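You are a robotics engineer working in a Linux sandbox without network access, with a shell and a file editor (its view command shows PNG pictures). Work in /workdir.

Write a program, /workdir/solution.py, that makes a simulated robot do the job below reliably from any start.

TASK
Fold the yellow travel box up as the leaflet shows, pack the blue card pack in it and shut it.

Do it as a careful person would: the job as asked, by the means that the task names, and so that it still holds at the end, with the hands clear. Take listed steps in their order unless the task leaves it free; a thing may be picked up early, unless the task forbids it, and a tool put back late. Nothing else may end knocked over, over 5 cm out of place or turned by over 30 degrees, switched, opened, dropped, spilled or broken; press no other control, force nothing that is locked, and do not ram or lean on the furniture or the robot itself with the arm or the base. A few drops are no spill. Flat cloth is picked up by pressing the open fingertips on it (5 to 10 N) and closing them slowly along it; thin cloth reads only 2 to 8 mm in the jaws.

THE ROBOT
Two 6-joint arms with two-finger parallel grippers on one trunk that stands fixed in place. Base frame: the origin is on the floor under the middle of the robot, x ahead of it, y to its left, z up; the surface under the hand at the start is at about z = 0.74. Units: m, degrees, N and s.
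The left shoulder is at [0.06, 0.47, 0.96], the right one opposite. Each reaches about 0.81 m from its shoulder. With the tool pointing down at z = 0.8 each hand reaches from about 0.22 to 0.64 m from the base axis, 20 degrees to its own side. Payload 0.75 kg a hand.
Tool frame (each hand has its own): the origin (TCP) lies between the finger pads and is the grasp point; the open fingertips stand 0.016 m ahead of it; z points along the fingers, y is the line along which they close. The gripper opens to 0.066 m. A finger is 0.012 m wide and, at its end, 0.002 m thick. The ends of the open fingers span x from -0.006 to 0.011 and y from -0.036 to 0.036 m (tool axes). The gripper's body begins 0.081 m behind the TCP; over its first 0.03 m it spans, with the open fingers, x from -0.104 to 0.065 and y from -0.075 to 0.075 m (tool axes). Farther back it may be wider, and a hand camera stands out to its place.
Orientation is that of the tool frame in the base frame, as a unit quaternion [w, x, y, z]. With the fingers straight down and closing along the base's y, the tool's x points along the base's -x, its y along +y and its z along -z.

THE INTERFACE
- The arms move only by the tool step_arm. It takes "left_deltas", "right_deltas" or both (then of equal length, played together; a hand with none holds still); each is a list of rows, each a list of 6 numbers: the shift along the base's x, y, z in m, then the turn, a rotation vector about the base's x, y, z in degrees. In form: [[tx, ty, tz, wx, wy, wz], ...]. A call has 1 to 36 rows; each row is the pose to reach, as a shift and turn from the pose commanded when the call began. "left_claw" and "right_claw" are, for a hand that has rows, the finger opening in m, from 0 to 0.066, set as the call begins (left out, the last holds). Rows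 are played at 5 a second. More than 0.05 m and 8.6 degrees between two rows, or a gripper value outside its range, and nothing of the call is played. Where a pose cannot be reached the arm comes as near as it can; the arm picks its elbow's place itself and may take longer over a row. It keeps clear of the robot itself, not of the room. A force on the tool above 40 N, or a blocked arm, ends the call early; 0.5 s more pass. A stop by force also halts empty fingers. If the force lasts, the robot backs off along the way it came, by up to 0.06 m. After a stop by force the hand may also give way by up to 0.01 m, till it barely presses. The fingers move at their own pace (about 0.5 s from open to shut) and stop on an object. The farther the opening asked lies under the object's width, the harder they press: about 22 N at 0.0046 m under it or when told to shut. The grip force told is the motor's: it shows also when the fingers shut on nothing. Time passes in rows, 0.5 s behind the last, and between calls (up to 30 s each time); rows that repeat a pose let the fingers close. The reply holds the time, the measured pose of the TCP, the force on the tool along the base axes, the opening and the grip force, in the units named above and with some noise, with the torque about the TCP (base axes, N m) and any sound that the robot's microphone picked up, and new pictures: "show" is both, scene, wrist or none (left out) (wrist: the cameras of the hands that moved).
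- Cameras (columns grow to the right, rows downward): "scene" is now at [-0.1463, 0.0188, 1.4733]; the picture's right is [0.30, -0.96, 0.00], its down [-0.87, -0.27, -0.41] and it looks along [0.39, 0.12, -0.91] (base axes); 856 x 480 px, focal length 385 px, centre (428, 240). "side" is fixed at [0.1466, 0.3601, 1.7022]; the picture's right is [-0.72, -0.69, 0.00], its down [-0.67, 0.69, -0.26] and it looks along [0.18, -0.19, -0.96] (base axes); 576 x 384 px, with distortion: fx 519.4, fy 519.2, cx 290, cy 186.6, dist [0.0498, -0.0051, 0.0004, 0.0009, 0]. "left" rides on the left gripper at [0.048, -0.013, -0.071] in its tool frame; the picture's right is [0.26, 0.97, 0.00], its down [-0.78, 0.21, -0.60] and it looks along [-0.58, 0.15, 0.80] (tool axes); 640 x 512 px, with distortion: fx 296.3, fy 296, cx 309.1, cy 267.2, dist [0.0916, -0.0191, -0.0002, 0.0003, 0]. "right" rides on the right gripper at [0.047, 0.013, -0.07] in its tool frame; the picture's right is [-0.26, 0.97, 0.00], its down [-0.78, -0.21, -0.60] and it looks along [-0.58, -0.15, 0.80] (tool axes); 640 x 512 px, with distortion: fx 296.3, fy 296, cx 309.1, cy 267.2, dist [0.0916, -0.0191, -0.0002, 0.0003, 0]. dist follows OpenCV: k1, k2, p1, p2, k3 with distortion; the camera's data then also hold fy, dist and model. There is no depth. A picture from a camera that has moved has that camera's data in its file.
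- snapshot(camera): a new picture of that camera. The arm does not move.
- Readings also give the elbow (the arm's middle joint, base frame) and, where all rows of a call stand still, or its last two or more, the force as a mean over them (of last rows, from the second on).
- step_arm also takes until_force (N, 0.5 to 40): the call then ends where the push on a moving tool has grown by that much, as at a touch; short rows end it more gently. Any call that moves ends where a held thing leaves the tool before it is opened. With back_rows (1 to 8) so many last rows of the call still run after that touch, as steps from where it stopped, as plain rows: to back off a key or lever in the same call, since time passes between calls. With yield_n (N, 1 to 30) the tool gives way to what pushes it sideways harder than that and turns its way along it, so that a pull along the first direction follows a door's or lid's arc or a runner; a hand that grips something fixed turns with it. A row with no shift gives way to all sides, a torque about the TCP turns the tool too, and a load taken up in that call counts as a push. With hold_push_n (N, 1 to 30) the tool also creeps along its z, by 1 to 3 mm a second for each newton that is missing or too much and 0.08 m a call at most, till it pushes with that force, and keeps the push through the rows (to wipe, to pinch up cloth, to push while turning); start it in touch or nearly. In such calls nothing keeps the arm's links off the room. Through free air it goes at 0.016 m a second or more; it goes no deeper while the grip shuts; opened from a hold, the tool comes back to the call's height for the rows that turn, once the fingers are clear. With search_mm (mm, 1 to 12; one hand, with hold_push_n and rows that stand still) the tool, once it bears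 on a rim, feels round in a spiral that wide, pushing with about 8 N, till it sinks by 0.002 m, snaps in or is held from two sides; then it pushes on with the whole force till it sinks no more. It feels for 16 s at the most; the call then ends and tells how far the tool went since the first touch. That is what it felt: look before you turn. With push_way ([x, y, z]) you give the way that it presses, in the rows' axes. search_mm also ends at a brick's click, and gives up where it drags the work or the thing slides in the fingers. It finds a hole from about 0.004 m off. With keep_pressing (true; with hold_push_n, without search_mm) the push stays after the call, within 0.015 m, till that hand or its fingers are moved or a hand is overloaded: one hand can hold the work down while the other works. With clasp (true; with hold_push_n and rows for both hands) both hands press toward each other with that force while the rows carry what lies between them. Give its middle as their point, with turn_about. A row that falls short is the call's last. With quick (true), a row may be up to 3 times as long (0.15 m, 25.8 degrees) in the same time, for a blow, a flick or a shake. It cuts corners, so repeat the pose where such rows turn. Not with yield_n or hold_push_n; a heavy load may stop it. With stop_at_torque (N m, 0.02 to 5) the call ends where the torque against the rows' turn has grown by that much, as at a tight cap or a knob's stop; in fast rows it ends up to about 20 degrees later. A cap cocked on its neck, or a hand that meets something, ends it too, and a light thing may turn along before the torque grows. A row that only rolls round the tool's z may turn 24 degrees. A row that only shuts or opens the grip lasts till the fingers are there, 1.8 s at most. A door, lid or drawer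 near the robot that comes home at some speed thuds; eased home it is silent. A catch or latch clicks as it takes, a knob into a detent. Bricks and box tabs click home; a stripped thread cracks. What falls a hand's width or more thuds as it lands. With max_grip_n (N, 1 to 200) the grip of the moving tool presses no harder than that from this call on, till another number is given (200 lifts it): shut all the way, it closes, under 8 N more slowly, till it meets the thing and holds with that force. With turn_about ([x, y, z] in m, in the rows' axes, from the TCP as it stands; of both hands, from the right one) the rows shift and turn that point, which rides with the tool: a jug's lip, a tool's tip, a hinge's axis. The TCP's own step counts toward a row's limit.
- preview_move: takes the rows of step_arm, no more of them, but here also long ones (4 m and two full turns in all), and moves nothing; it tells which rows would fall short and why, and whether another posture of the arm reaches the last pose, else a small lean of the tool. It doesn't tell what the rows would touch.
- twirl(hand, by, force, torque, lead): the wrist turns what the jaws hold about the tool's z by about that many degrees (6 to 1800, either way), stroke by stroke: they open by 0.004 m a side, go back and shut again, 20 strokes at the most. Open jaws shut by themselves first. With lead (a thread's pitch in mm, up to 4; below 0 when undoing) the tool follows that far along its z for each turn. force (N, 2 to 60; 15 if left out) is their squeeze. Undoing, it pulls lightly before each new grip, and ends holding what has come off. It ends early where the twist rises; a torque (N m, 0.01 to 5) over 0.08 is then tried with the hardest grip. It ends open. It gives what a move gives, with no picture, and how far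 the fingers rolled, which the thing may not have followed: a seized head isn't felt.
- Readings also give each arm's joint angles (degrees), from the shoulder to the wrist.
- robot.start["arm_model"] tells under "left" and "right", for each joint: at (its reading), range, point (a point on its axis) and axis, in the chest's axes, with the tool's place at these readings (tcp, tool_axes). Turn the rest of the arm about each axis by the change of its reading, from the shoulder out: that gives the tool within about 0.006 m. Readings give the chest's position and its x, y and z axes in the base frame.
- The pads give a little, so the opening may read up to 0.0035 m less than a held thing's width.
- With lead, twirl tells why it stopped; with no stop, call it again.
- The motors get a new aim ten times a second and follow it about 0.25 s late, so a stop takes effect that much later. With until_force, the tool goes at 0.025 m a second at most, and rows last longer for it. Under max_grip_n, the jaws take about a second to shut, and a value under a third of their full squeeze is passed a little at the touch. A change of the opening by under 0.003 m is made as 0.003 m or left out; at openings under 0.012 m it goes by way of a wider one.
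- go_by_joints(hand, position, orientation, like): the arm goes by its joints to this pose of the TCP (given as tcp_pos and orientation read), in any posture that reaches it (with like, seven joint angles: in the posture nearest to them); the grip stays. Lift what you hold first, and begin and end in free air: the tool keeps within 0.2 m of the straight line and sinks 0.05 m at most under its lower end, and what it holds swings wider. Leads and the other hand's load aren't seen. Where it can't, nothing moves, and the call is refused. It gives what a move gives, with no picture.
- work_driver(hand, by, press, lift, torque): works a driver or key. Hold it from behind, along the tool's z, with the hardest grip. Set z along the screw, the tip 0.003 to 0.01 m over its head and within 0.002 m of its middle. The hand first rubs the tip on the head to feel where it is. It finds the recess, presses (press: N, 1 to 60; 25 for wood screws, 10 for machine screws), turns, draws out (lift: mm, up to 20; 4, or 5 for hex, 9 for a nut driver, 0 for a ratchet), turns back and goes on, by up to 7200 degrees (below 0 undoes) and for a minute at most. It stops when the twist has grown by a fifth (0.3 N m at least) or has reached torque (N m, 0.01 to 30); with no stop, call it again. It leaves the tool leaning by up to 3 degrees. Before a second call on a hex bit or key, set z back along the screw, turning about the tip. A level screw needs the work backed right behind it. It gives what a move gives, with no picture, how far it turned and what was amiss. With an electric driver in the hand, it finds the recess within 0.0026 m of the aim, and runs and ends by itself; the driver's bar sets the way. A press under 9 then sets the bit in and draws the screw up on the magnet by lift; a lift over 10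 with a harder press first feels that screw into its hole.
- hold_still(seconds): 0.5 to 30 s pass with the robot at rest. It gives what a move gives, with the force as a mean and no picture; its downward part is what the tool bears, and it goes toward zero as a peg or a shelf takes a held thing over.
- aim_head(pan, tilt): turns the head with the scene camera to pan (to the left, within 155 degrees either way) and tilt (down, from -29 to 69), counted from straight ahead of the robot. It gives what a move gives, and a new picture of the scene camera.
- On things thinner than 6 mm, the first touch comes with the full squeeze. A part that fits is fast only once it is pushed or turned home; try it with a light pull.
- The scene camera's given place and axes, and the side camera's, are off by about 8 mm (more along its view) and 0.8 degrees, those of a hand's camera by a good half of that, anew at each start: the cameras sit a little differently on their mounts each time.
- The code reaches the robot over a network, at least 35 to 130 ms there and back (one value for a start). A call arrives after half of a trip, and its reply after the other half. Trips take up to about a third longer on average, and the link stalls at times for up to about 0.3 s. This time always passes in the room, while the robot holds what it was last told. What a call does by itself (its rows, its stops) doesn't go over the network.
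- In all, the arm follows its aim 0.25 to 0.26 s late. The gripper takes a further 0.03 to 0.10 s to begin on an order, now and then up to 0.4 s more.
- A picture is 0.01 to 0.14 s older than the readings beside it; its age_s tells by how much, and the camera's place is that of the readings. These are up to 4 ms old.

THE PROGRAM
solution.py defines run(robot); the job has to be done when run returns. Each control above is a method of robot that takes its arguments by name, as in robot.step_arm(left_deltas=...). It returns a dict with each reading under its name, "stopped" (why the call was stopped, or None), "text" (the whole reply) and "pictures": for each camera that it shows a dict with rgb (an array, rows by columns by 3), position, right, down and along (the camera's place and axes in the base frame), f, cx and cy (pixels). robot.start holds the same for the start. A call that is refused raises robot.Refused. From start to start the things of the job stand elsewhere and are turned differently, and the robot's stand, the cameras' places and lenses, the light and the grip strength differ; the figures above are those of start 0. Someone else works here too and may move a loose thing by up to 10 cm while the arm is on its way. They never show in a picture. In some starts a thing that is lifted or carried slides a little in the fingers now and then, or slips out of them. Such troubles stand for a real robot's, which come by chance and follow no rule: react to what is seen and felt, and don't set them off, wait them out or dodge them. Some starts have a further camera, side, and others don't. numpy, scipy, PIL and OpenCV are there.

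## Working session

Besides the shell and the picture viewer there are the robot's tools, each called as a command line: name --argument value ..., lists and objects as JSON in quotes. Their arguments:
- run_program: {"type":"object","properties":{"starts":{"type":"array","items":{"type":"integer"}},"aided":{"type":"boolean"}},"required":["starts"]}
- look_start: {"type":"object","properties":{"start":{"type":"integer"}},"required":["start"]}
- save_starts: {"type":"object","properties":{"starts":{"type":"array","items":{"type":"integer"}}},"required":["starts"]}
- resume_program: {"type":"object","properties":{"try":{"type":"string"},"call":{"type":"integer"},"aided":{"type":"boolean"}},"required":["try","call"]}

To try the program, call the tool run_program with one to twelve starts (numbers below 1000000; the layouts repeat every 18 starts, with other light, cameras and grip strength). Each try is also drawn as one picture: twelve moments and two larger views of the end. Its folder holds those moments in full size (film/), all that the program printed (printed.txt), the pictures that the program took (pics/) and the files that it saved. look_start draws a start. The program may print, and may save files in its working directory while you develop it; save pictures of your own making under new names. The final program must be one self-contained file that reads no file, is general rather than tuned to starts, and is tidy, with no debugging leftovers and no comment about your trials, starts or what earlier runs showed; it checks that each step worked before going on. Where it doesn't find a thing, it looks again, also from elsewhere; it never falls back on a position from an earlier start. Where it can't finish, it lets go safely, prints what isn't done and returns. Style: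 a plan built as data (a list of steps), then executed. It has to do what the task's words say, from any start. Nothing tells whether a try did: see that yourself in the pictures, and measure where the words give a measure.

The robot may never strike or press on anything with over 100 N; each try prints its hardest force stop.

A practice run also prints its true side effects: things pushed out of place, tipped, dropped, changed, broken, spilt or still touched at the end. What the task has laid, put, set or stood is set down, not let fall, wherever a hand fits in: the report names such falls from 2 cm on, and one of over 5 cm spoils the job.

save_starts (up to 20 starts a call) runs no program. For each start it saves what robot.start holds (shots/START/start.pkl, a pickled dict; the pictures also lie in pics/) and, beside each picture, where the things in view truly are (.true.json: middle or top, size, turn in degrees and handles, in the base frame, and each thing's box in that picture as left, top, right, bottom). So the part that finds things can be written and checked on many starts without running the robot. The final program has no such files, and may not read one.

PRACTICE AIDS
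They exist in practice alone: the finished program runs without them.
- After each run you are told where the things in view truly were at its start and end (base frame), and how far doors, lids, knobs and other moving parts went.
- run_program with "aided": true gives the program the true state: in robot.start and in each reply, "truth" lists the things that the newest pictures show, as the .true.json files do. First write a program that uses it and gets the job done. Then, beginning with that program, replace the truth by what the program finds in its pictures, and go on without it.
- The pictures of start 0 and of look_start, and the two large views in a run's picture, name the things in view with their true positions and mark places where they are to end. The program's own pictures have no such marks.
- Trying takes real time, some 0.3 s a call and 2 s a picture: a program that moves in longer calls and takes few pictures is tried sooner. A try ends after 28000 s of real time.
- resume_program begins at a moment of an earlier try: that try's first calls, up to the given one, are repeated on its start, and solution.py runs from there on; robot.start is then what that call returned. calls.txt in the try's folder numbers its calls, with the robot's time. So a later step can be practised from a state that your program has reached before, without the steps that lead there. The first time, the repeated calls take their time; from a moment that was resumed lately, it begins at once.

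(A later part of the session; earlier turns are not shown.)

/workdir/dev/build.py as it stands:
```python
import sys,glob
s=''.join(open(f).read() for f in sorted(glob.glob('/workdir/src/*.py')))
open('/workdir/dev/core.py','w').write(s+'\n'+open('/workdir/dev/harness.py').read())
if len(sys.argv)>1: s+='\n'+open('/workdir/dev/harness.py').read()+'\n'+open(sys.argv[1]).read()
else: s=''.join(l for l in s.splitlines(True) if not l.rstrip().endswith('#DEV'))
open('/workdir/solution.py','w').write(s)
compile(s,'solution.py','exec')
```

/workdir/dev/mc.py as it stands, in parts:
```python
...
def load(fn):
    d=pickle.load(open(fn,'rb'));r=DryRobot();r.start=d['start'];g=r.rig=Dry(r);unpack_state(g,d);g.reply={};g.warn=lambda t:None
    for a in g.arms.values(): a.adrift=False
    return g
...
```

run_program --starts '[308,313,316,318]'

```text
start 308: the program ran to its end; ended at 1024 s after 357 calls; force stops 1, the hardest at 40 N; side effects: blue card pack was let fall 2 cm into its place; picture: runs/104_start308/film.png
truly, at the start (base frame, m): yellow travel box middle [0.379, 0.239, 0.741], turned -58.0 degrees; blue card pack middle [0.422, -0.052, 0.752], turned -74.0 degrees; yellow travel box inside top [0.382, 0.241, 0.742], turned -58.0 degrees; yellow travel box left back ear middle [0.385, 0.376, 0.741], turned to 0.0 degrees (shut 90.0, open 0.0); yellow travel box left inner wall middle [0.291, 0.38, 0.741], turned to 0.0 degrees (shut 90.0, open 0.0); yellow travel box left wall top middle [0.304, 0.358, 0.741], turned to 0.0 degrees (shut 90.0, open 0.0); yellow travel box left outer wall middle [0.318, 0.336, 0.741], turned to -0.0 degrees (shut 90.0, open 0.0); yellow travel box left lid wing middle [0.462, 0.409,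 0.741], turned to 0.0 degrees (shut 90.0, open 0.0); yellow travel box left front ear middle [0.253, 0.293, 0.741], turned to -0.0 degrees (shut 90.0, open 0.0); yellow travel box back wall middle [0.446, 0.281, 0.741], turned to -0.0 degrees (shut 90.0, open 0.0); yellow travel box lid middle [0.513, 0.323, 0.741], turned to -0.0 degrees (shut 90.0, open 0.0); yellow travel box front wall middle [0.312, 0.197, 0.741], turned to 0.0 degrees (shut 90.0, open 0.0); yellow travel box tuck flap middle [0.577, 0.362, 0.741], turned to -0.0 degrees (shut 90.0, open 0.0); yellow travel box right front ear middle [0.372, 0.102, 0.741], turned to -0.0 degrees (shut 90.0, open 0.0); yellow travel box right back ear middle [0.504, 0.185, 0.741], turned to 0.0 degrees (shut 90.0, open 0.0); yellow travel box right lid wing middle [0.568, 0.24, 0.741], turned to 0.0 degrees (shut 90.0, open 0.0)
truly, at the end (base frame, m): yellow travel box middle [0.414, 0.012, 0.842], turned -19.0 degrees; blue card pack middle [0.405, -0.129, 0.752], turned -87.0 degrees; yellow travel box inside top [0.417, 0.01, 0.842], turned -19.0 degrees; yellow travel box tuck flap middle [0.468, -0.177, 0.866], turned to 0.0 degrees (shut 90.0, open 0.0); yellow travel box left lid wing middle [0.436, -0.099, 0.955], turned to 15.4 degrees (shut 90.0, open 0.0); yellow travel box lid middle [0.46, -0.103, 0.859], turned to -21.5 degrees (shut 90.0, open 0.0); yellow travel box left wall top middle [0.383, -0.028, 0.929], turned to 88.8 degrees (shut 90.0, open 0.0); yellow travel box right lid wing middle [0.481, -0.112, 0.762], turned to -0.1 degrees (shut 90.0, open 0.0); yellow travel box left inner wall middle [0.39, -0.006, 0.926], turned to 91.4 degrees (shut 90.0, open 0.0); yellow travel box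 left outer wall middle [0.389, -0.005, 0.931], turned to 89.4 degrees (shut 90.0, open 0.0); yellow travel box left back ear middle [0.42, -0.012, 0.935], turned to 89.5 degrees (shut 90.0, open 0.0); yellow travel box left front ear middle [0.36, 0.005, 0.922], turned to 89.5 degrees (shut 90.0, open 0.0); yellow travel box back wall middle [0.46, -0.026, 0.854], turned to 89.4 degrees (shut 90.0, open 0.0); yellow travel box front wall middle [0.355, 0.004, 0.83], turned to 89.4 degrees (shut 90.0, open 0.0); yellow travel box right wall top middle [0.419, -0.04, 0.756], turned to 97.0 degrees (shut 90.0, open 0.0); yellow travel box right inner wall middle [0.425, -0.017, 0.758], turned to 82.9 degrees (shut 90.0, open 0.0)
truly, parts that move: yellow travel box left back ear turns from 90 (shut) to 0 (open) degrees: 0 at the start, -22.1 to 153 on the way, 89.5 at the end; yellow travel box left inner wall turns from 90 (shut) to 0 (open) degrees: 0 at the start, -0.1 to 104.7 on the way, 91.4 at the end; yellow travel box left wall top turns from 90 (shut) to 0 (open) degrees: 0 at the start, -0.2 to 101.6 on the way, 88.8 at the end; yellow travel box left outer wall turns from 90 (shut) to 0 (open) degrees: -0 at the start, -0.1 to 90.5 on the way, 89.4 at the end; yellow travel box left lid wing turns from 90 (shut) to 0 (open) degrees: 0 at the start, 0 to 51.4 on the way, 15.4 at the end; yellow travel box left front ear turns from 90 (shut) to 0 (open) degrees: -0 at the start, -25.2 to 153.9 on the way, 89.5 at the end; yellow travel box back wall turns from 90 (shut) to 0 (open) degrees: -0 at the start, -0.1 to 96.3 on the way, 89.4 at the end; yellow travel box lid turns from 90 (shut) to 0 (open) degrees: -0 at the start, -43.6 to 19.8 on the way, -21.5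 at the end
Trying to put the pack in the box: a move was cut short: right hand out of reach, approached as far as the arm can.
Trying to put the pack in the box: the right hand cannot reach [0.43  0.031 0.856].
Trying to put the pack in the box: a move was cut short: stopped in row 1 (right hand): the force on the tool passed its limit at 40 N (the readings are from after the stop); the commanded pose is now the measured one.
Trying to put the pack in the box: a move was cut short: right hand out of reach, approached as far as the arm can.
Stopped, as the robot could not put the pack in the box. Not done: put the pack in the box; draw the box nearer; crease the tuck flap; bend the right wing in; bend the left wing in; crease the left wing; crease the right wing; lower the lid with the wings inside; tuck the flap in and shut the lid; press the lid home.

start 313: the program ran to its end; ended at 1453 s after 472 calls; force stops 0; side effects: none; picture: runs/104_start313/film.png
truly, at the start (base frame, m): yellow travel box middle [0.233, 0.184, 0.741], turned -96.0 degrees; blue card pack middle [0.325, -0.046, 0.752], turned -80.0 degrees; yellow travel box inside top [0.237, 0.183, 0.742], turned -96.0 degrees; yellow travel box right back ear middle [0.298, 0.063, 0.741], turned to 0.0 degrees (shut 90.0, open 0.0); yellow travel box right inner wall middle [0.215, 0.019, 0.741], turned to 0.0 degrees (shut 90.0, open 0.0); yellow travel box right wall top middle [0.217, 0.044, 0.741], turned to 0.0 degrees (shut 90.0, open 0.0); yellow travel box right outer wall middle [0.22, 0.07, 0.741], turned to 0.0 degrees (shut 90.0, open 0.0); yellow travel box right lid wing middle [0.381, 0.067, 0.741], turned to 0.0 degrees (shut 90.0, open 0.0);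 yellow travel box back wall middle [0.312, 0.175, 0.741], turned to -0.0 degrees (shut 90.0, open 0.0); yellow travel box lid middle [0.39, 0.167, 0.741], turned to -0.0 degrees (shut 90.0, open 0.0); yellow travel box left inner wall middle [0.251, 0.349, 0.741], turned to 0.0 degrees (shut 90.0, open 0.0); yellow travel box left back ear middle [0.323, 0.287, 0.741], turned to 0.0 degrees (shut 90.0, open 0.0); yellow travel box left wall top middle [0.248, 0.323, 0.741], turned to 0.0 degrees (shut 90.0, open 0.0); yellow travel box left lid wing middle [0.403, 0.265, 0.741], turned to 0.0 degrees (shut 90.0, open 0.0); yellow travel box left outer wall middle [0.245, 0.298, 0.741], turned to -0.0 degrees (shut 90.0, open 0.0); yellow travel box front wall middle [0.154, 0.192, 0.741], turned to 0.0 degrees (shut 90.0, open 0.0)
truly, at the end (base frame, m): yellow travel box middle [0.358, 0.015, 0.741], turned -85.0 degrees; blue card pack middle [0.354, 0.016, 0.754], turned -81.0 degrees; yellow travel box inside top [0.362, 0.015, 0.742], turned -85.0 degrees; yellow travel box left wall top middle [0.35, 0.103, 0.788], turned to 87.6 degrees (shut 90.0, open 0.0); yellow travel box left outer wall middle [0.35, 0.105, 0.765], turned to 89.4 degrees (shut 90.0, open 0.0); yellow travel box left front ear middle [0.318, 0.1, 0.763], turned to 89.5 degrees (shut 90.0, open 0.0); yellow travel box left inner wall middle [0.35, 0.1, 0.765], turned to 91.5 degrees (shut 90.0, open 0.0); yellow travel box left lid wing middle [0.349, 0.097, 0.769], turned to 90.0 degrees (shut 90.0, open 0.0); yellow travel box left back ear middle [0.381, 0.106, 0.763], turned to 89.5 degrees (shut 90.0, open 0.0); yellow travel box right wall top middle [0.366, -0.074, 0.788],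 turned to 87.8 degrees (shut 90.0, open 0.0); yellow travel box right outer wall middle [0.366, -0.076, 0.765], turned to 89.4 degrees (shut 90.0, open 0.0); yellow travel box right inner wall middle [0.366, -0.071, 0.765], turned to 91.3 degrees (shut 90.0, open 0.0); yellow travel box right lid wing middle [0.364, -0.067, 0.769], turned to 91.7 degrees (shut 90.0, open 0.0); yellow travel box right back ear middle [0.397, -0.071, 0.763], turned to 89.5 degrees (shut 90.0, open 0.0); yellow travel box lid middle [0.359, 0.015, 0.786], turned to 91.5 degrees (shut 90.0, open 0.0); yellow travel box front wall middle [0.302, 0.01, 0.764], turned to 89.4 degrees (shut 90.0, open 0.0)
truly, parts that move: yellow travel box right back ear turns from 90 (shut) to 0 (open) degrees: 0 at the start, -21.5 to 153.2 on the way, 89.5 at the end; yellow travel box right inner wall turns from 90 (shut) to 0 (open) degrees: 0 at the start, 0 to 106 on the way, 91.3 at the end; yellow travel box right wall top turns from 90 (shut) to 0 (open) degrees: 0 at the start, -0.4 to 101 on the way, 87.8 at the end; yellow travel box right outer wall turns from 90 (shut) to 0 (open) degrees: 0 at the start, -0.2 to 90.6 on the way, 89.4 at the end; yellow travel box right lid wing turns from 90 (shut) to 0 (open) degrees: 0 at the start, 0 to 154.1 on the way, 91.7 at the end; yellow travel box back wall turns from 90 (shut) to 0 (open) degrees: -0 at the start, -0 to 118.6 on the way, 90.7 at the end; yellow travel box lid turns from 90 (shut) to 0 (open) degrees: -0 at the start, -44 to 91.5 on the way, 91.5 at the end; yellow travel box left inner wall turns from 90 (shut) to 0 (open) degrees: 0 at the start, 0 to 102.5 on the way, 91.5 at the end

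start 316: the program ran to its end; ended at 1254 s after 433 calls; force stops 0; side effects: none; picture: runs/104_start316/film.png
truly, at the start (base frame, m): yellow travel box middle [0.398, 0.168, 0.741], turned -76.0 degrees; blue card pack middle [0.419, -0.208, 0.752], turned -86.0 degrees; yellow travel box inside top [0.402, 0.169, 0.742], turned -76.0 degrees; yellow travel box left back ear middle [0.446, 0.297, 0.741], turned to 0.0 degrees (shut 90.0, open 0.0); yellow travel box left outer wall middle [0.37, 0.279, 0.741], turned to -0.0 degrees (shut 90.0, open 0.0); yellow travel box left wall top middle [0.364, 0.304, 0.741], turned to 0.0 degrees (shut 90.0, open 0.0); yellow travel box left inner wall middle [0.357, 0.329, 0.741], turned to 0.0 degrees (shut 90.0, open 0.0); yellow travel box back wall middle [0.475, 0.188, 0.741], turned to -0.0 degrees (shut 90.0, open 0.0); yellow travel box left lid wing middle [0.529, 0.305, 0.741], turned to 0.0 degrees (shut 90.0, open 0.0); yellow travel box left front ear middle [0.295, 0.258, 0.741], turned to -0.0 degrees (shut 90.0, open 0.0); yellow travel box right front ear middle [0.351, 0.04, 0.741], turned to -0.0 degrees (shut 90.0, open 0.0); yellow travel box right inner wall middle [0.439, 0.008, 0.741], turned to 0.0 degrees (shut 90.0, open 0.0); yellow travel box lid middle [0.551, 0.208, 0.741], turned to -0.0 degrees (shut 90.0, open 0.0); yellow travel box right wall top middle [0.433, 0.033, 0.741], turned to 0.0 degrees (shut 90.0, open 0.0); yellow travel box front wall middle [0.322, 0.149, 0.741], turned to 0.0 degrees (shut 90.0, open 0.0); yellow travel box right outer wall middle [0.427, 0.058, 0.741], turned to 0.0 degrees (shut 90.0, open 0.0)
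truly, at the end (base frame, m): yellow travel box middle [0.357, 0.021, 0.741], turned -91.0 degrees; blue card pack middle [0.355, 0.02, 0.754], turned -89.0 degrees; yellow travel box inside top [0.361, 0.021, 0.742], turned -91.0 degrees; yellow travel box left wall top middle [0.359, 0.109, 0.788], turned to 87.5 degrees (shut 90.0, open 0.0); yellow travel box left front ear middle [0.327, 0.11, 0.763], turned to 89.5 degrees (shut 90.0, open 0.0); yellow travel box left outer wall middle [0.359, 0.112, 0.765], turned to 89.4 degrees (shut 90.0, open 0.0); yellow travel box left inner wall middle [0.359, 0.107, 0.765], turned to 91.6 degrees (shut 90.0, open 0.0); yellow travel box left lid wing middle [0.357, 0.103, 0.769], turned to 91.9 degrees (shut 90.0, open 0.0); yellow travel box left back ear middle [0.39, 0.109, 0.763], turned to 89.5 degrees (shut 90.0, open 0.0); yellow travel box right wall top middle [0.356, -0.068, 0.788], turned to 87.5 degrees (shut 90.0, open 0.0); yellow travel box right front ear middle [0.324, -0.067, 0.763], turned to 89.5 degrees (shut 90.0, open 0.0); yellow travel box right outer wall middle [0.356, -0.07, 0.765], turned to 89.4 degrees (shut 90.0, open 0.0); yellow travel box right inner wall middle [0.356, -0.065, 0.765], turned to 91.6 degrees (shut 90.0, open 0.0); yellow travel box right lid wing middle [0.354, -0.061, 0.769], turned to 91.7 degrees (shut 90.0, open 0.0); yellow travel box right back ear middle [0.387, -0.068, 0.763], turned to 89.5 degrees (shut 90.0, open 0.0); yellow travel box lid middle [0.358, 0.021, 0.786], turned to 91.5 degrees (shut 90.0, open 0.0)
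truly, parts that move: yellow travel box left back ear turns from 90 (shut) to 0 (open) degrees: 0 at the start, -22.8 to 149 on the way, 89.5 at the end; yellow travel box left outer wall turns from 90 (shut) to 0 (open) degrees: -0 at the start, -0.1 to 90.5 on the way, 89.4 at the end; yellow travel box left wall top turns from 90 (shut) to 0 (open) degrees: 0 at the start, -0.5 to 101.5 on the way, 87.5 at the end; yellow travel box left inner wall turns from 90 (shut) to 0 (open) degrees: 0 at the start, 0 to 106.3 on the way, 91.6 at the end; yellow travel box back wall turns from 90 (shut) to 0 (open) degrees: -0 at the start, -0.1 to 95.7 on the way, 90.7 at the end; yellow travel box left lid wing turns from 90 (shut) to 0 (open) degrees: 0 at the start, 0 to 153.8 on the way, 91.9 at the end; yellow travel box left front ear turns from 90 (shut) to 0 (open) degrees: -0 at the start, -27.8 to 152.9 on the way, 89.5 at the end; yellow travel box right front ear turns from 90 (shut) to 0 (open) degrees: -0 at the start, -27.8 to 155.5 on the way, 89.5 at the end

start 318: the program ran to its end; ended at 1249 s after 439 calls; force stops 0; side effects: none; picture: runs/104_start318/film.png
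truly, at the start (base frame, m): yellow travel box middle [0.367, 0.253, 0.741], turned -84.0 degrees; blue card pack middle [0.419, -0.059, 0.752], turned -88.0 degrees; yellow travel box inside top [0.371, 0.254, 0.742], turned -84.0 degrees; yellow travel box left inner wall middle [0.351, 0.418, 0.741], turned to 0.0 degrees (shut 90.0, open 0.0); yellow travel box left wall top middle [0.354, 0.393, 0.741], turned to 0.0 degrees (shut 90.0, open 0.0); yellow travel box left outer wall middle [0.356, 0.367, 0.741], turned to -0.0 degrees (shut 90.0, open 0.0); yellow travel box left back ear middle [0.434, 0.373, 0.741], turned to 0.0 degrees (shut 90.0, open 0.0); yellow travel box left front ear middle [0.279, 0.358, 0.741], turned to -0.0 degrees (shut 90.0, open 0.0); yellow travel box left lid wing middle [0.517, 0.368, 0.741], turned to 0.0 degrees (shut 90.0, open 0.0); yellow travel box back wall middle [0.446, 0.261, 0.741], turned to -0.0 degrees (shut 90.0, open 0.0); yellow travel box front wall middle [0.288, 0.246, 0.741], turned to 0.0 degrees (shut 90.0, open 0.0); yellow travel box lid middle [0.524, 0.268, 0.741], turned to -0.0 degrees (shut 90.0, open 0.0); yellow travel box tuck flap middle [0.599, 0.276, 0.741], turned to -0.0 degrees (shut 90.0, open 0.0); yellow travel box right outer wall middle [0.378, 0.139, 0.741], turned to 0.0 degrees (shut 90.0, open 0.0); yellow travel box right back ear middle [0.456, 0.149, 0.741], turned to 0.0 degrees (shut 90.0, open 0.0); yellow travel box right lid wing middle [0.537, 0.17, 0.741], turned to 0.0 degrees (shut 90.0, open 0.0)
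truly, at the end (base frame, m): yellow travel box middle [0.354, 0.027, 0.741], turned -88.0 degrees; blue card pack middle [0.352, 0.027, 0.754], turned -87.0 degrees; yellow travel box inside top [0.358, 0.027, 0.742], turned -88.0 degrees; yellow travel box left wall top middle [0.35, 0.115, 0.788], turned to 87.5 degrees (shut 90.0, open 0.0); yellow travel box left outer wall middle [0.35, 0.118, 0.765], turned to 89.4 degrees (shut 90.0, open 0.0); yellow travel box left front ear middle [0.318, 0.114, 0.763], turned to 89.5 degrees (shut 90.0, open 0.0); yellow travel box left inner wall middle [0.351, 0.113, 0.765], turned to 91.6 degrees (shut 90.0, open 0.0); yellow travel box left lid wing middle [0.349, 0.109, 0.769], turned to 89.9 degrees (shut 90.0, open 0.0); yellow travel box left back ear middle [0.382, 0.117, 0.763], turned to 89.5 degrees (shut 90.0, open 0.0); yellow travel box right wall top middle [0.358, -0.062, 0.788], turned to 88.2 degrees (shut 90.0, open 0.0); yellow travel box right front ear middle [0.326, -0.063, 0.763], turned to 89.5 degrees (shut 90.0, open 0.0); yellow travel box right outer wall middle [0.358, -0.064, 0.765], turned to 89.4 degrees (shut 90.0, open 0.0); yellow travel box right inner wall middle [0.358, -0.059, 0.765], turned to 90.9 degrees (shut 90.0, open 0.0); yellow travel box right lid wing middle [0.356, -0.056, 0.769], turned to 89.8 degrees (shut 90.0, open 0.0); yellow travel box right back ear middle [0.389, -0.06, 0.763], turned to 89.5 degrees (shut 90.0, open 0.0); yellow travel box lid middle [0.355, 0.027, 0.786], turned to 91.1 degrees (shut 90.0, open 0.0)
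truly, parts that move: yellow travel box left inner wall turns from 90 (shut) to 0 (open) degrees: 0 at the start, 0 to 106.7 on the way, 91.6 at the end; yellow travel box left wall top turns from 90 (shut) to 0 (open) degrees: 0 at the start, -0.3 to 101.5 on the way, 87.5 at the end; yellow travel box left outer wall turns from 90 (shut) to 0 (open) degrees: -0 at the start, -0.1 to 90.5 on the way, 89.4 at the end; yellow travel box left back ear turns from 90 (shut) to 0 (open) degrees: 0 at the start, -21.3 to 159.5 on the way, 89.5 at the end; yellow travel box left front ear turns from 90 (shut) to 0 (open) degrees: -0 at the start, -24.8 to 151.3 on the way, 89.5 at the end; yellow travel box left lid wing turns from 90 (shut) to 0 (open) degrees: 0 at the start, 0 to 150.6 on the way, 89.9 at the end; yellow travel box back wall turns from 90 (shut) to 0 (open) degrees: -0 at the start, -0 to 96.7 on the way, 91.1 at the end; yellow travel box front wall turns from 90 (shut) to 0 (open) degrees: 0 at the start, 0 to 147.6 on the way, 89.4 at the end
Trying to fold the left back ear in: the left hand has no room to work.
```

View /workdir/runs/104_start308/film.png

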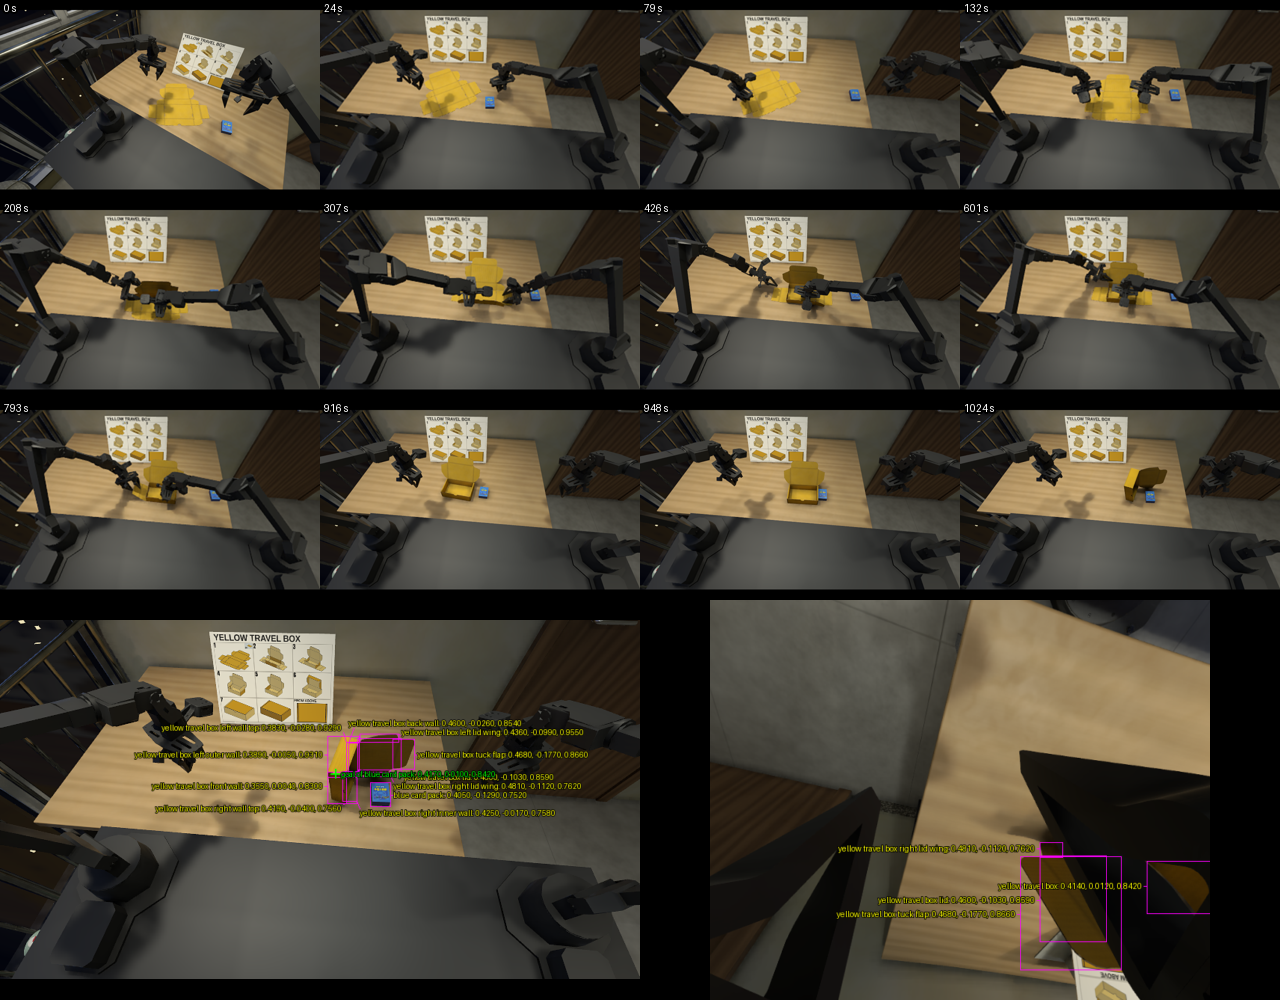

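```bash
cd /workdir; tail -n 62 runs/104_start308/calls.txt | cut -c1-260; ls runs/104_start308/pics | tail -n 50 | grep png | tr '\n' ' '; cat dev/vw.py | head -40
```

```text
296 881.6 s step_arm
297 886.7 s step_arm
298 888.7 s step_arm
299 894.9 s step_arm
300 896.8 s step_arm
301 898.8 s step_arm
302 900.0 s step_arm
303 905.1 s step_arm
304 906.4 s step_arm
305 908.6 s step_arm
306 913.6 s step_arm
307 914.7 s go_by_joints
308 915.9 s step_arm
309 915.9 s snapshot
310 917.5 s aim_head
311 920.1 s step_arm
312 923.5 s step_arm
313 924.3 s go_by_joints
314 925.5 s step_arm
315 928.8 s step_arm
316 932.4 s step_arm
317 933.7 s step_arm
318 935.1 s step_arm
319 939.5 s step_arm
320 941.5 s step_arm
321 945.1 s step_arm
322 947.9 s step_arm
323 948.0 s snapshot
324 948.3 s snapshot
325 951.3 s step_arm
326 952.9 s step_arm
327 959.1 s step_arm
328 960.9 s step_arm
329 961.9 s step_arm
330 963.4 s step_arm
331 965.3 s step_arm
332 970.5 s step_arm
333 971.3 s go_by_joints
334 972.5 s step_arm
335 972.8 s snapshot
336 973.2 s snapshot
337 978.1 s step_arm
338 978.9 s go_by_joints
339 980.1 s step_arm
340 981.7 s step_arm
341 984.9 s step_arm
342 986.3 s step_arm
343 987.7 s step_arm
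344 990.9 s step_arm
345 992.9 s step_arm
346 997.4 s step_arm
347 999.9 s step_arm
348 1001.5 s step_arm
349 1007.5 s step_arm
350 1009.3 s step_arm
351 1011.5 s step_arm
352 1014.0 s step_arm
353 1015.1 s step_arm
354 1016.9 s step_arm
355 1022.0 s step_arm
356 1023.0 s go_by_joints
357 1024.2 s step_arm
306_left.png 327_left.png 329_left.png 338_left.png 342_right.png 343_right.png 347_right.png 353_scene.png 354_scene.png 358_left.png 360_right.png 364_left.png 364_right.png 367_scene.png 368_scene.png 370_right.png 371_right.png 379_scene.png 380_scene.png 383_left.png 385_right.png 389_left.png 389_right.png 392_right.png 393_right.png """vw.py out.png cols viewfiles... : belief overlay (as before the fit; F=1 after)"""
import sys;sys.path.insert(0,'/workdir/dev')
from core import *
ims=[]
for fn in sys.argv[3:]:
    fn=glob.glob('/workdir/runs/'+fn.replace(':','/views/')+'*')[0]
    g,v=load_view(fn)
    if os.environ.get('T'): g.truths()
    if os.environ.get('F'): g.fit_box(v)
    im=overlay(g.belief,v) if not os.environ.get('RAW') else (255*(v.rgb/255.)**.7).astype(np.uint8)
    if v.camera=='scene':
        c=v.project(v.stated,g.belief.frame()([0.02,0,.05])).astype(int);x0=np.clip(c[0]-120,0,im.shape[1]-240);y0=np.clip(c[1]-96,0,im.shape[0]-192);im=cv2.resize(im[y0:y0+192,x0:x0+240],(640,512),interpolation=cv2.INTER_CUBIC)
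    else: im=im[::-1,::-1].copy()
    s=float(os.environ.get('S',1));im=cv2.resize(im,None,fx=s,fy=s,interpolation=cv2.INTER_AREA)
    cv2.putText(im,fn.split('/')[3][4:]+' '+os.path.basename(fn)[:-4],(5,16),0,.5,(255,255,255),1);ims.append(im)
    print(os.path.basename(fn),g.errors(),'seen',getattr(g,'seen',None))
sheet(ims,sys.argv[1],int(sys.argv[2]))
```

```bash
cd /workdir && python3 - <<'EOF'
import glob,cv2,numpy as np,json,os
fs=sorted(glob.glob('runs/104_start308/pics/*.png'))[-21:]
ims=[]
for f in fs:
    im=cv2.imread(f); j=json.load(open(f[:-4]+'.json'))
    if 'scene' in f: im=im[60:380,330:730]
    else: im=im[::-1,::-1]
    im=cv2.resize((255*(im/255.)**.7).astype(np.uint8),(320,256),interpolation=cv2.INTER_AREA).copy()
    cv2.putText(im,os.path.basename(f),(5,16),0,.5,(255,255,255),1); ims.append(im)
    print(os.path.basename(f),{k:np.round(v,3).tolist() for k,v in j.items() if k in('position','t','along')})
while len(ims)%5: ims.append(ims[0]*0)
cv2.imwrite('/tmp/a.png',np.vstack([np.hstack(ims[i:i+5]) for i in range(0,len(ims),5)]))
EOF
ls runs/104_start308; cat dev/go.sh; cat dev/harness.py | sed -n 1,140p
```

```text
342_right.png {'position': [0.379, -0.267, 0.919], 'along': [0.725, -0.131, -0.676]}
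343_right.png {'position': [0.45, -0.286, 0.891], 'along': [-0.431, 0.112, -0.896]}
347_right.png {'position': [0.418, 0.048, 0.882], 'along': [-0.386, 0.229, -0.893]}
353_scene.png {'position': [-0.129, 0.007, 1.487], 'along': [0.573, 0.05, -0.818]}
354_scene.png {'position': [-0.129, 0.007, 1.487], 'along': [0.573, 0.05, -0.818]}
358_left.png {'position': [0.445, 0.333, 0.916], 'along': [-0.258, -0.534, -0.805]}
360_right.png {'position': [0.349, 0.041, 0.868], 'along': [0.539, 0.804, -0.251]}
364_left.png {'position': [0.406, 0.172, 0.948], 'along': [-0.173, -0.553, -0.815]}
364_right.png {'position': [0.352, -0.134, 0.898], 'along': [0.421, 0.862, -0.284]}
367_scene.png {'position': [-0.129, 0.007, 1.487], 'along': [0.573, 0.05, -0.818]}
368_scene.png {'position': [-0.129, 0.007, 1.487], 'along': [0.573, 0.05, -0.818]}
370_right.png {'position': [0.359, -0.065, 0.916], 'along': [0.722, -0.126, -0.68]}
371_right.png {'position': [0.424, -0.086, 0.891], 'along': [-0.344, 0.164, -0.924]}
379_scene.png {'position': [-0.129, 0.007, 1.487], 'along': [0.573, 0.05, -0.818]}
380_scene.png {'position': [-0.129, 0.007, 1.487], 'along': [0.573, 0.05, -0.818]}
383_left.png {'position': [0.517, 0.21, 0.914], 'along': [-0.535, -0.29, -0.793]}
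385_right.png {'position': [0.375, -0.019, 0.901], 'along': [0.639, 0.485, -0.597]}
389_left.png {'position': [0.428, 0.164, 0.944], 'along': [-0.434, -0.403, -0.806]}
389_right.png {'position': [0.347, -0.097, 0.93], 'along': [0.508, 0.614, -0.604]}
392_right.png {'position': [0.36, -0.066, 0.918], 'along': [0.722, -0.131, -0.679]}
393_right.png {'position': [0.424, -0.086, 0.893], 'along': [-0.343, 0.165, -0.925]}
calls.txt
film
film.png
pics
printed.txt
solution.py
#!/bin/bash
# go.sh [checkpoint|-] [stop step|None] [trace steps]
cd /workdir
F="None"; [ -n "$1" ] && [ "$1" != "-" ] && F="'$1'"
{ echo "INJECT=dict(${INJ});FINE=${FINE:-0};FROM=$F;STOP=${2:-None};TRACE=[${3}]"; cat dev/full.py; } > dev/_go.py
python3 dev/build.py dev/_go.py
[ "$F" != "None" ] && python3 -c "import pickle;d=pickle.load(open('runs/$1','rb'));print('resume at call',d['n'])"
exit 0
# ---- development harness
import pickle,os,time,glob
np.set_printoptions(precision=2,suppress=True,linewidth=170)
def overlay(belief,view,gamma=.75):
    im=(255*(view.rgb/255.)**gamma).astype(np.uint8).copy();cam=belief.camera(view)[0];poses=belief.poses()
    P=np.array([poses[NAMES[k]](p) for k,p in zip(BLANK.panel,BLANK.point)]);px=view.project(cam,P)
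    ok=view.inside(px)&(cam.inverse()(P)[:,2]>.02);lab,reach=BLANK.cast(poses,cam.p,unit(P-cam.p));ok&=reach>np.linalg.norm(P-cam.p,axis=1)-.004
    for q in px[ok]: im[int(q[1]+.5),int(q[0]+.5)]=(255,0,0)
    for q in getattr(view,'matched',[]):
        if view.inside(q): im[int(q[1]+.5),int(q[0]+.5)]=(0,0,255)
    return im
def sheet(ims,fn,cols=3):
    h=max(i.shape[0] for i in ims);w=max(i.shape[1] for i in ims);W=np.zeros((h*((len(ims)+cols-1)//cols),w*cols,3),np.uint8)
    for k,i in enumerate(ims): W[k//cols*h:k//cols*h+i.shape[0],k%cols*w:k%cols*w+i.shape[1]]=i
    cv2.imwrite(fn,W[...,::-1])
LOG=[]
class Count:
    """counts calls like calls.txt does"""
    def __init__(s,robot,n=0): s._r=robot;s.n=n;s.start=robot.start;s.truth={}
    def __getattr__(s,k):
        if k in('dry','g'): return None
        if k=='Refused': return s._r.Refused
        f=getattr(s._r,k)
        def call(**kw):
            s.n+=1;r=f(**kw)
            if 'left_tcp_pos' in r and getattr(s,'g',None):
                [a.read(r) for a in s.g.arms.values()]
            for key,val in r.items():
                if key not in s.start and key not in('pictures','truth','stopped','text','taken') and 'mean' not in key and 'allow' not in key and 'heard' not in key and 'stop' not in key: print('  KEY',s.n,key,val)
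            if r.get('pictures'): s.truth={t['name'].replace('yellow travel box ','').replace(' wall','').replace(' lid',''):t for t in r.get('truth',[])}
            if r.get('heard'): print('   c%d heard'%s.n,r['heard'])
            if r.get('stopped'): print('   c%d STOPPED'%s.n,r['stopped'][:110])
            return r
        return call
def ang(g,names=None):
    T=g.robot.truth;b=T.get('yellow travel box')
    short=lambda n:''.join(w[0] for w in n.split()) if ' ' in n else n
    return (f"box {b['centre']} {b['yaw']+90:.0f} t{b['tilt']} " if b else '')+' '.join(f"{short(n)}={t['now']:.0f}" for n,t in sorted(T.items()) if 'now' in t and (abs(t['now'])>=.5 if names is None else n in names))
def checkpoint(g,name,extra=None):
    r=g.robot;g.robot=None;rep=g.reply;g.reply=None
    pickle.dump((r.n,{h:{k:(v if not isinstance(v,Pose) else (v.p,v.R)) for k,v in a.__dict__.items() if k!='kinematics'} for h,a in g.arms.items()},g.belief.x,g.belief.P,getattr(g,'start0',None) or {k:v for k,v in r.start.items() if k!='pictures'},extra),open(f'ck_{name}.pkl','wb'));g.robot=r;g.reply=rep
    print('CHECKPOINT',name,'call',r.n)
def restore(robot,path):
    n,arms,x,P,st,extra=pickle.load(open(path,'rb'))
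    c=Count(robot,n);c.start=st;g=Rig(c);c.g=g;g.start0=st;g.belief.x,g.belief.P=x,P
    for h,d in arms.items():
        for k,v in d.items(): setattr(g.arms[h],k,Pose(*v) if isinstance(v,tuple) else v)
    g.reply=robot.start;g.extra=extra
    return g
SHOTS=[]
def shot(g,cam,tag='',crop=True):
    v=g.view(cam);im=(255*(v.rgb/255.)**.75).astype(np.uint8)
    if cam=='scene':
        c=v.project(v.stated,g.belief.frame()([0.03,0,.04])).astype(int);x0=np.clip(c[0]-100,0,im.shape[1]-200);y0=np.clip(c[1]-80,0,im.shape[0]-160)
        im=cv2.resize(im[y0:y0+160,x0:x0+200],(480,384),interpolation=cv2.INTER_CUBIC)
    else: im=cv2.resize(im[::-1,::-1],(480,384),interpolation=cv2.INTER_AREA)
    im=im.copy();cv2.putText(im,f'{len(SHOTS)} {cam} {tag}',(5,16),0,.55,(255,255,255),1);SHOTS.append(im);sheet(SHOTS,'sheet.png',4)
    print(f'[{len(SHOTS)-1}] {tag}:',ang(g));return v
def tip(g,h,finger=0):
    return (g.belief.frame().inverse()@g.tool(h))([TIP_X,finger*g.arms[h].width/2,TIP_Z])*1e3
def B(g,p,R,finger=0,width=0): return g.belief.frame()@hand_at(np.array(p)*MM,R,finger,width)
def calib(robot):
    g=Rig(Count(robot));g.robot.g=g;b=g.belief
    for h in HANDS: g.jump(h,Pose([.33,.3*SIDE[h],1.0],attitude(-30*SIDE[h])))
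    g.take(g.robot.aim_head(pan=5,tilt=55));v=g.view('scene',g.reply)
    sc,x,y,yaw=find_blank(b,v);b.place(x,y,yaw,20*MM,2*DEG);b.fit(v,b.box_edges)
    for h in HANDS:
        s=SIDE[h]
        for k,(p,R) in enumerate([((0,60*s,130),attitude(-20*s,10,120*s)),((-20,110*s,70),attitude(-90*s,30,100*s)),((30,120*s,60),attitude(0,35,90*s))]):
            g.move({h:[B(g,p,R)]},speed=.2,spin=40,show='wrist');v=g.view(h,g.reply)
            if k==0: b.fit(v,b.finger_edges)
            n=b.fit(v,b.box_edges)
        g.move({h:[B(g,(0,220*s,120),attitude(-40*s,30,90*s))]},speed=.2,spin=40)
    return g
def F(g,f): return g.belief.frame().R@np.array(f,float)
def low(g,p,R,width=0,fingers=(1,-1)):
    "pose with the lowest tip corner at box point p (mm)"
    c=np.array([finger_corner(0,s,0,f,width) for s in(-1,1) for f in fingers])@R.T;k=c[c[:,2]<c[:,2].min()+1e-4].mean(0)
    return g.belief.frame()@Pose(np.array(p)*MM-k,R)
def lowtip(g,h):
    T=g.belief.frame().inverse()@g.tool(h);c=T(np.array([finger_corner(0,s,0,f,g.arms[h].width) for s in(-1,1) for f in (1,-1)]));return c[c[:,2]<c[:,2].min()+1e-3].mean(0)*1e3
def look(g,h,tag=''):
    b=g.belief;b.doubt(2*MM,1*DEG);v=shot(g,h,tag);n=b.fit(v,b.box_edges);return n
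def zoom(g,h,finger,tag=''):
    v=g.view(h,g.reply if g.reply.get('pictures',{}).get(h) else None);b=g.belief
    c=v.project(b.camera(v)[0],g.tool(h)([TIP_X,finger*g.arms[h].width/2,TIP_Z])).astype(int);a=(255*(v.rgb/255.)**.6).astype(np.uint8)
    im=cv2.resize(cv2.getRectSubPix(a,(125,100),(float(c[0]),float(c[1])))[::-1,::-1],(300,240),interpolation=cv2.INTER_CUBIC).copy()
    cv2.putText(im,tag,(5,16),0,.55,(255,255,255),1);SHOTS.append(im);sheet(SHOTS,'sheet.png',5)
# ---- job harness
VIEWS=[];TRACED={}
def pack_state(g):
    enc=lambda v:('POSE',v.p,v.R) if isinstance(v,Pose) else v
    return dict(n=g.robot.n,arms={h:{k:enc(v) for k,v in a.__dict__.items() if k!='kinematics'} for h,a in g.arms.items()},x=g.belief.x.copy(),P=g.belief.P.copy(),locked=set(g.belief.locked),
      own={k:enc(v) for k,v in g.__dict__.items() if k not in('robot','arms','belief','reply','trace','verbose')},start={k:v for k,v in g.robot.start.items() if k not in('pictures','truth')})
def unpack_state(g,d):
    dec=lambda v:Pose(*v[1:]) if isinstance(v,tuple) and len(v)==3 and isinstance(v[0],str) and v[0]=='POSE' else v
    g.belief.x,g.belief.P=d['x'].copy(),d['P'].copy();g.belief.locked=set(d.get('locked',()))
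    for h,a in d['arms'].items():
        g.arms[h].adrift=False
        for k,v in a.items(): setattr(g.arms[h],k,dec(v))
    for k,v in d['own'].items(): setattr(g,k,dec(v))
class Dev(Folder):
    verbose=False;active='left';trace=False
    def move(s,paths,*a,**k):
        super().move(paths,*a,**k)
        if s.trace and not k.get('show') and getattr(s.robot,'dry',0)!=1:
            s.active=list(paths)[0];s.note(f'c{s.robot.n}',s.active)
            if len(paths)>1: print('      other',lowtip(s,other(s.active)).round(),s.arms[other(s.active)].force.round(),'lacking',[s.arms[h].lacking().round() for h in HANDS])
    def follow(s,rows,**k):
        n=len(next(iter(rows.values())));step=globals().get('FINE',0)
        if not(s.trace and step and n>step*1.5 and any(np.any(r[-1][1]) for r in rows.values())): return super().follow(rows,**k)
        cuts=np.linspace(0,n,round(n/step)+1).astype(int)
        for a,b in zip(cuts,cuts[1:]):
            super().follow({h:r[a:b] for h,r in rows.items()},**(k if b==n else {q:w for q,w in k.items() if q not in('show','pause')}))
            if b<n: s.note(f'c{s.robot.n}.',[h for h in rows if h!=s.holder][0])
    def measure(s,hand,crease,expected):
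        n=s.robot.n;super().measure(hand,crease,expected)
        if getattr(s.robot,'dry',0)==1: return
        t=s.robot.truth.get(TRUE.get(crease,crease));a=s.belief.angle(crease)[0]
        print(f"   c{s.robot.n} {crease}: exp {expected:.0f} got {a:.0f} true {t['now'] if t else -99:.0f} (calls {s.robot.n-n} {s.lead[0]} lead {s.lead[2]:.0f})"+(' WRONG' if t and abs(a-t['now'])>7 else ''))
    def fit_box(s,view,*a):
        r=super().fit_box(view,*a)
        if not r or s.seen[1]<.55: print(f'   c{s.robot.n} fit {view.camera} {s.seen[0]} {s.seen[1]:.2f}','' if r else 'LOST')
        return r
    def locate_pack(s,cam):
        r=super().locate_pack(cam);t=s.robot.truth.get('blue card pack')
        if t and (not r or np.linalg.norm(s.pack.p[:2]-t['centre'][:2])>.02): print(f'   c{s.robot.n} pack',cam,r,(s.pack.p[:2]*1e3).round(),t['centre'])
        return r
    def errors(s):
        T=s.robot.truth;b=T.get('yellow travel box');out=''
        if b: out='box %.0f %.0f %.0f'%(b['centre'][0]*1e3,b['centre'][1]*1e3,b['yaw']+90)+(' TILT %s'%b['tilt'] if b['tilt'] else '')
        for n in CREASES:
            t=T.get(TRUE.get(n,n));a=s.belief.angle(n)[0]
            if t and (abs(t['now'])>2 or abs(a)>3) and not(abs(t['now']-89.5)<2 and abs(a-90)<4): out+=' %s=%.0f'%(''.join(w[0] for w in n.split()) if ' ' in n else n,t['now'])+('(%.0f!)'%a if abs(a-t['now'])>4 else '')
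        return out
    def view(s,camera,reply=None):
        reply=reply or s.robot.snapshot(camera=camera);v=super().view(camera,reply)
        if getattr(s.robot,'dry',0)!=1:
            os.makedirs('views',exist_ok=True);pickle.dump(dict(camera=camera,picture=reply['pictures'][camera],state=pack_state(s),truth=s.robot.truth),open(f'views/{s.robot.n:03d}_{camera}.pkl','wb'))
        return v
```

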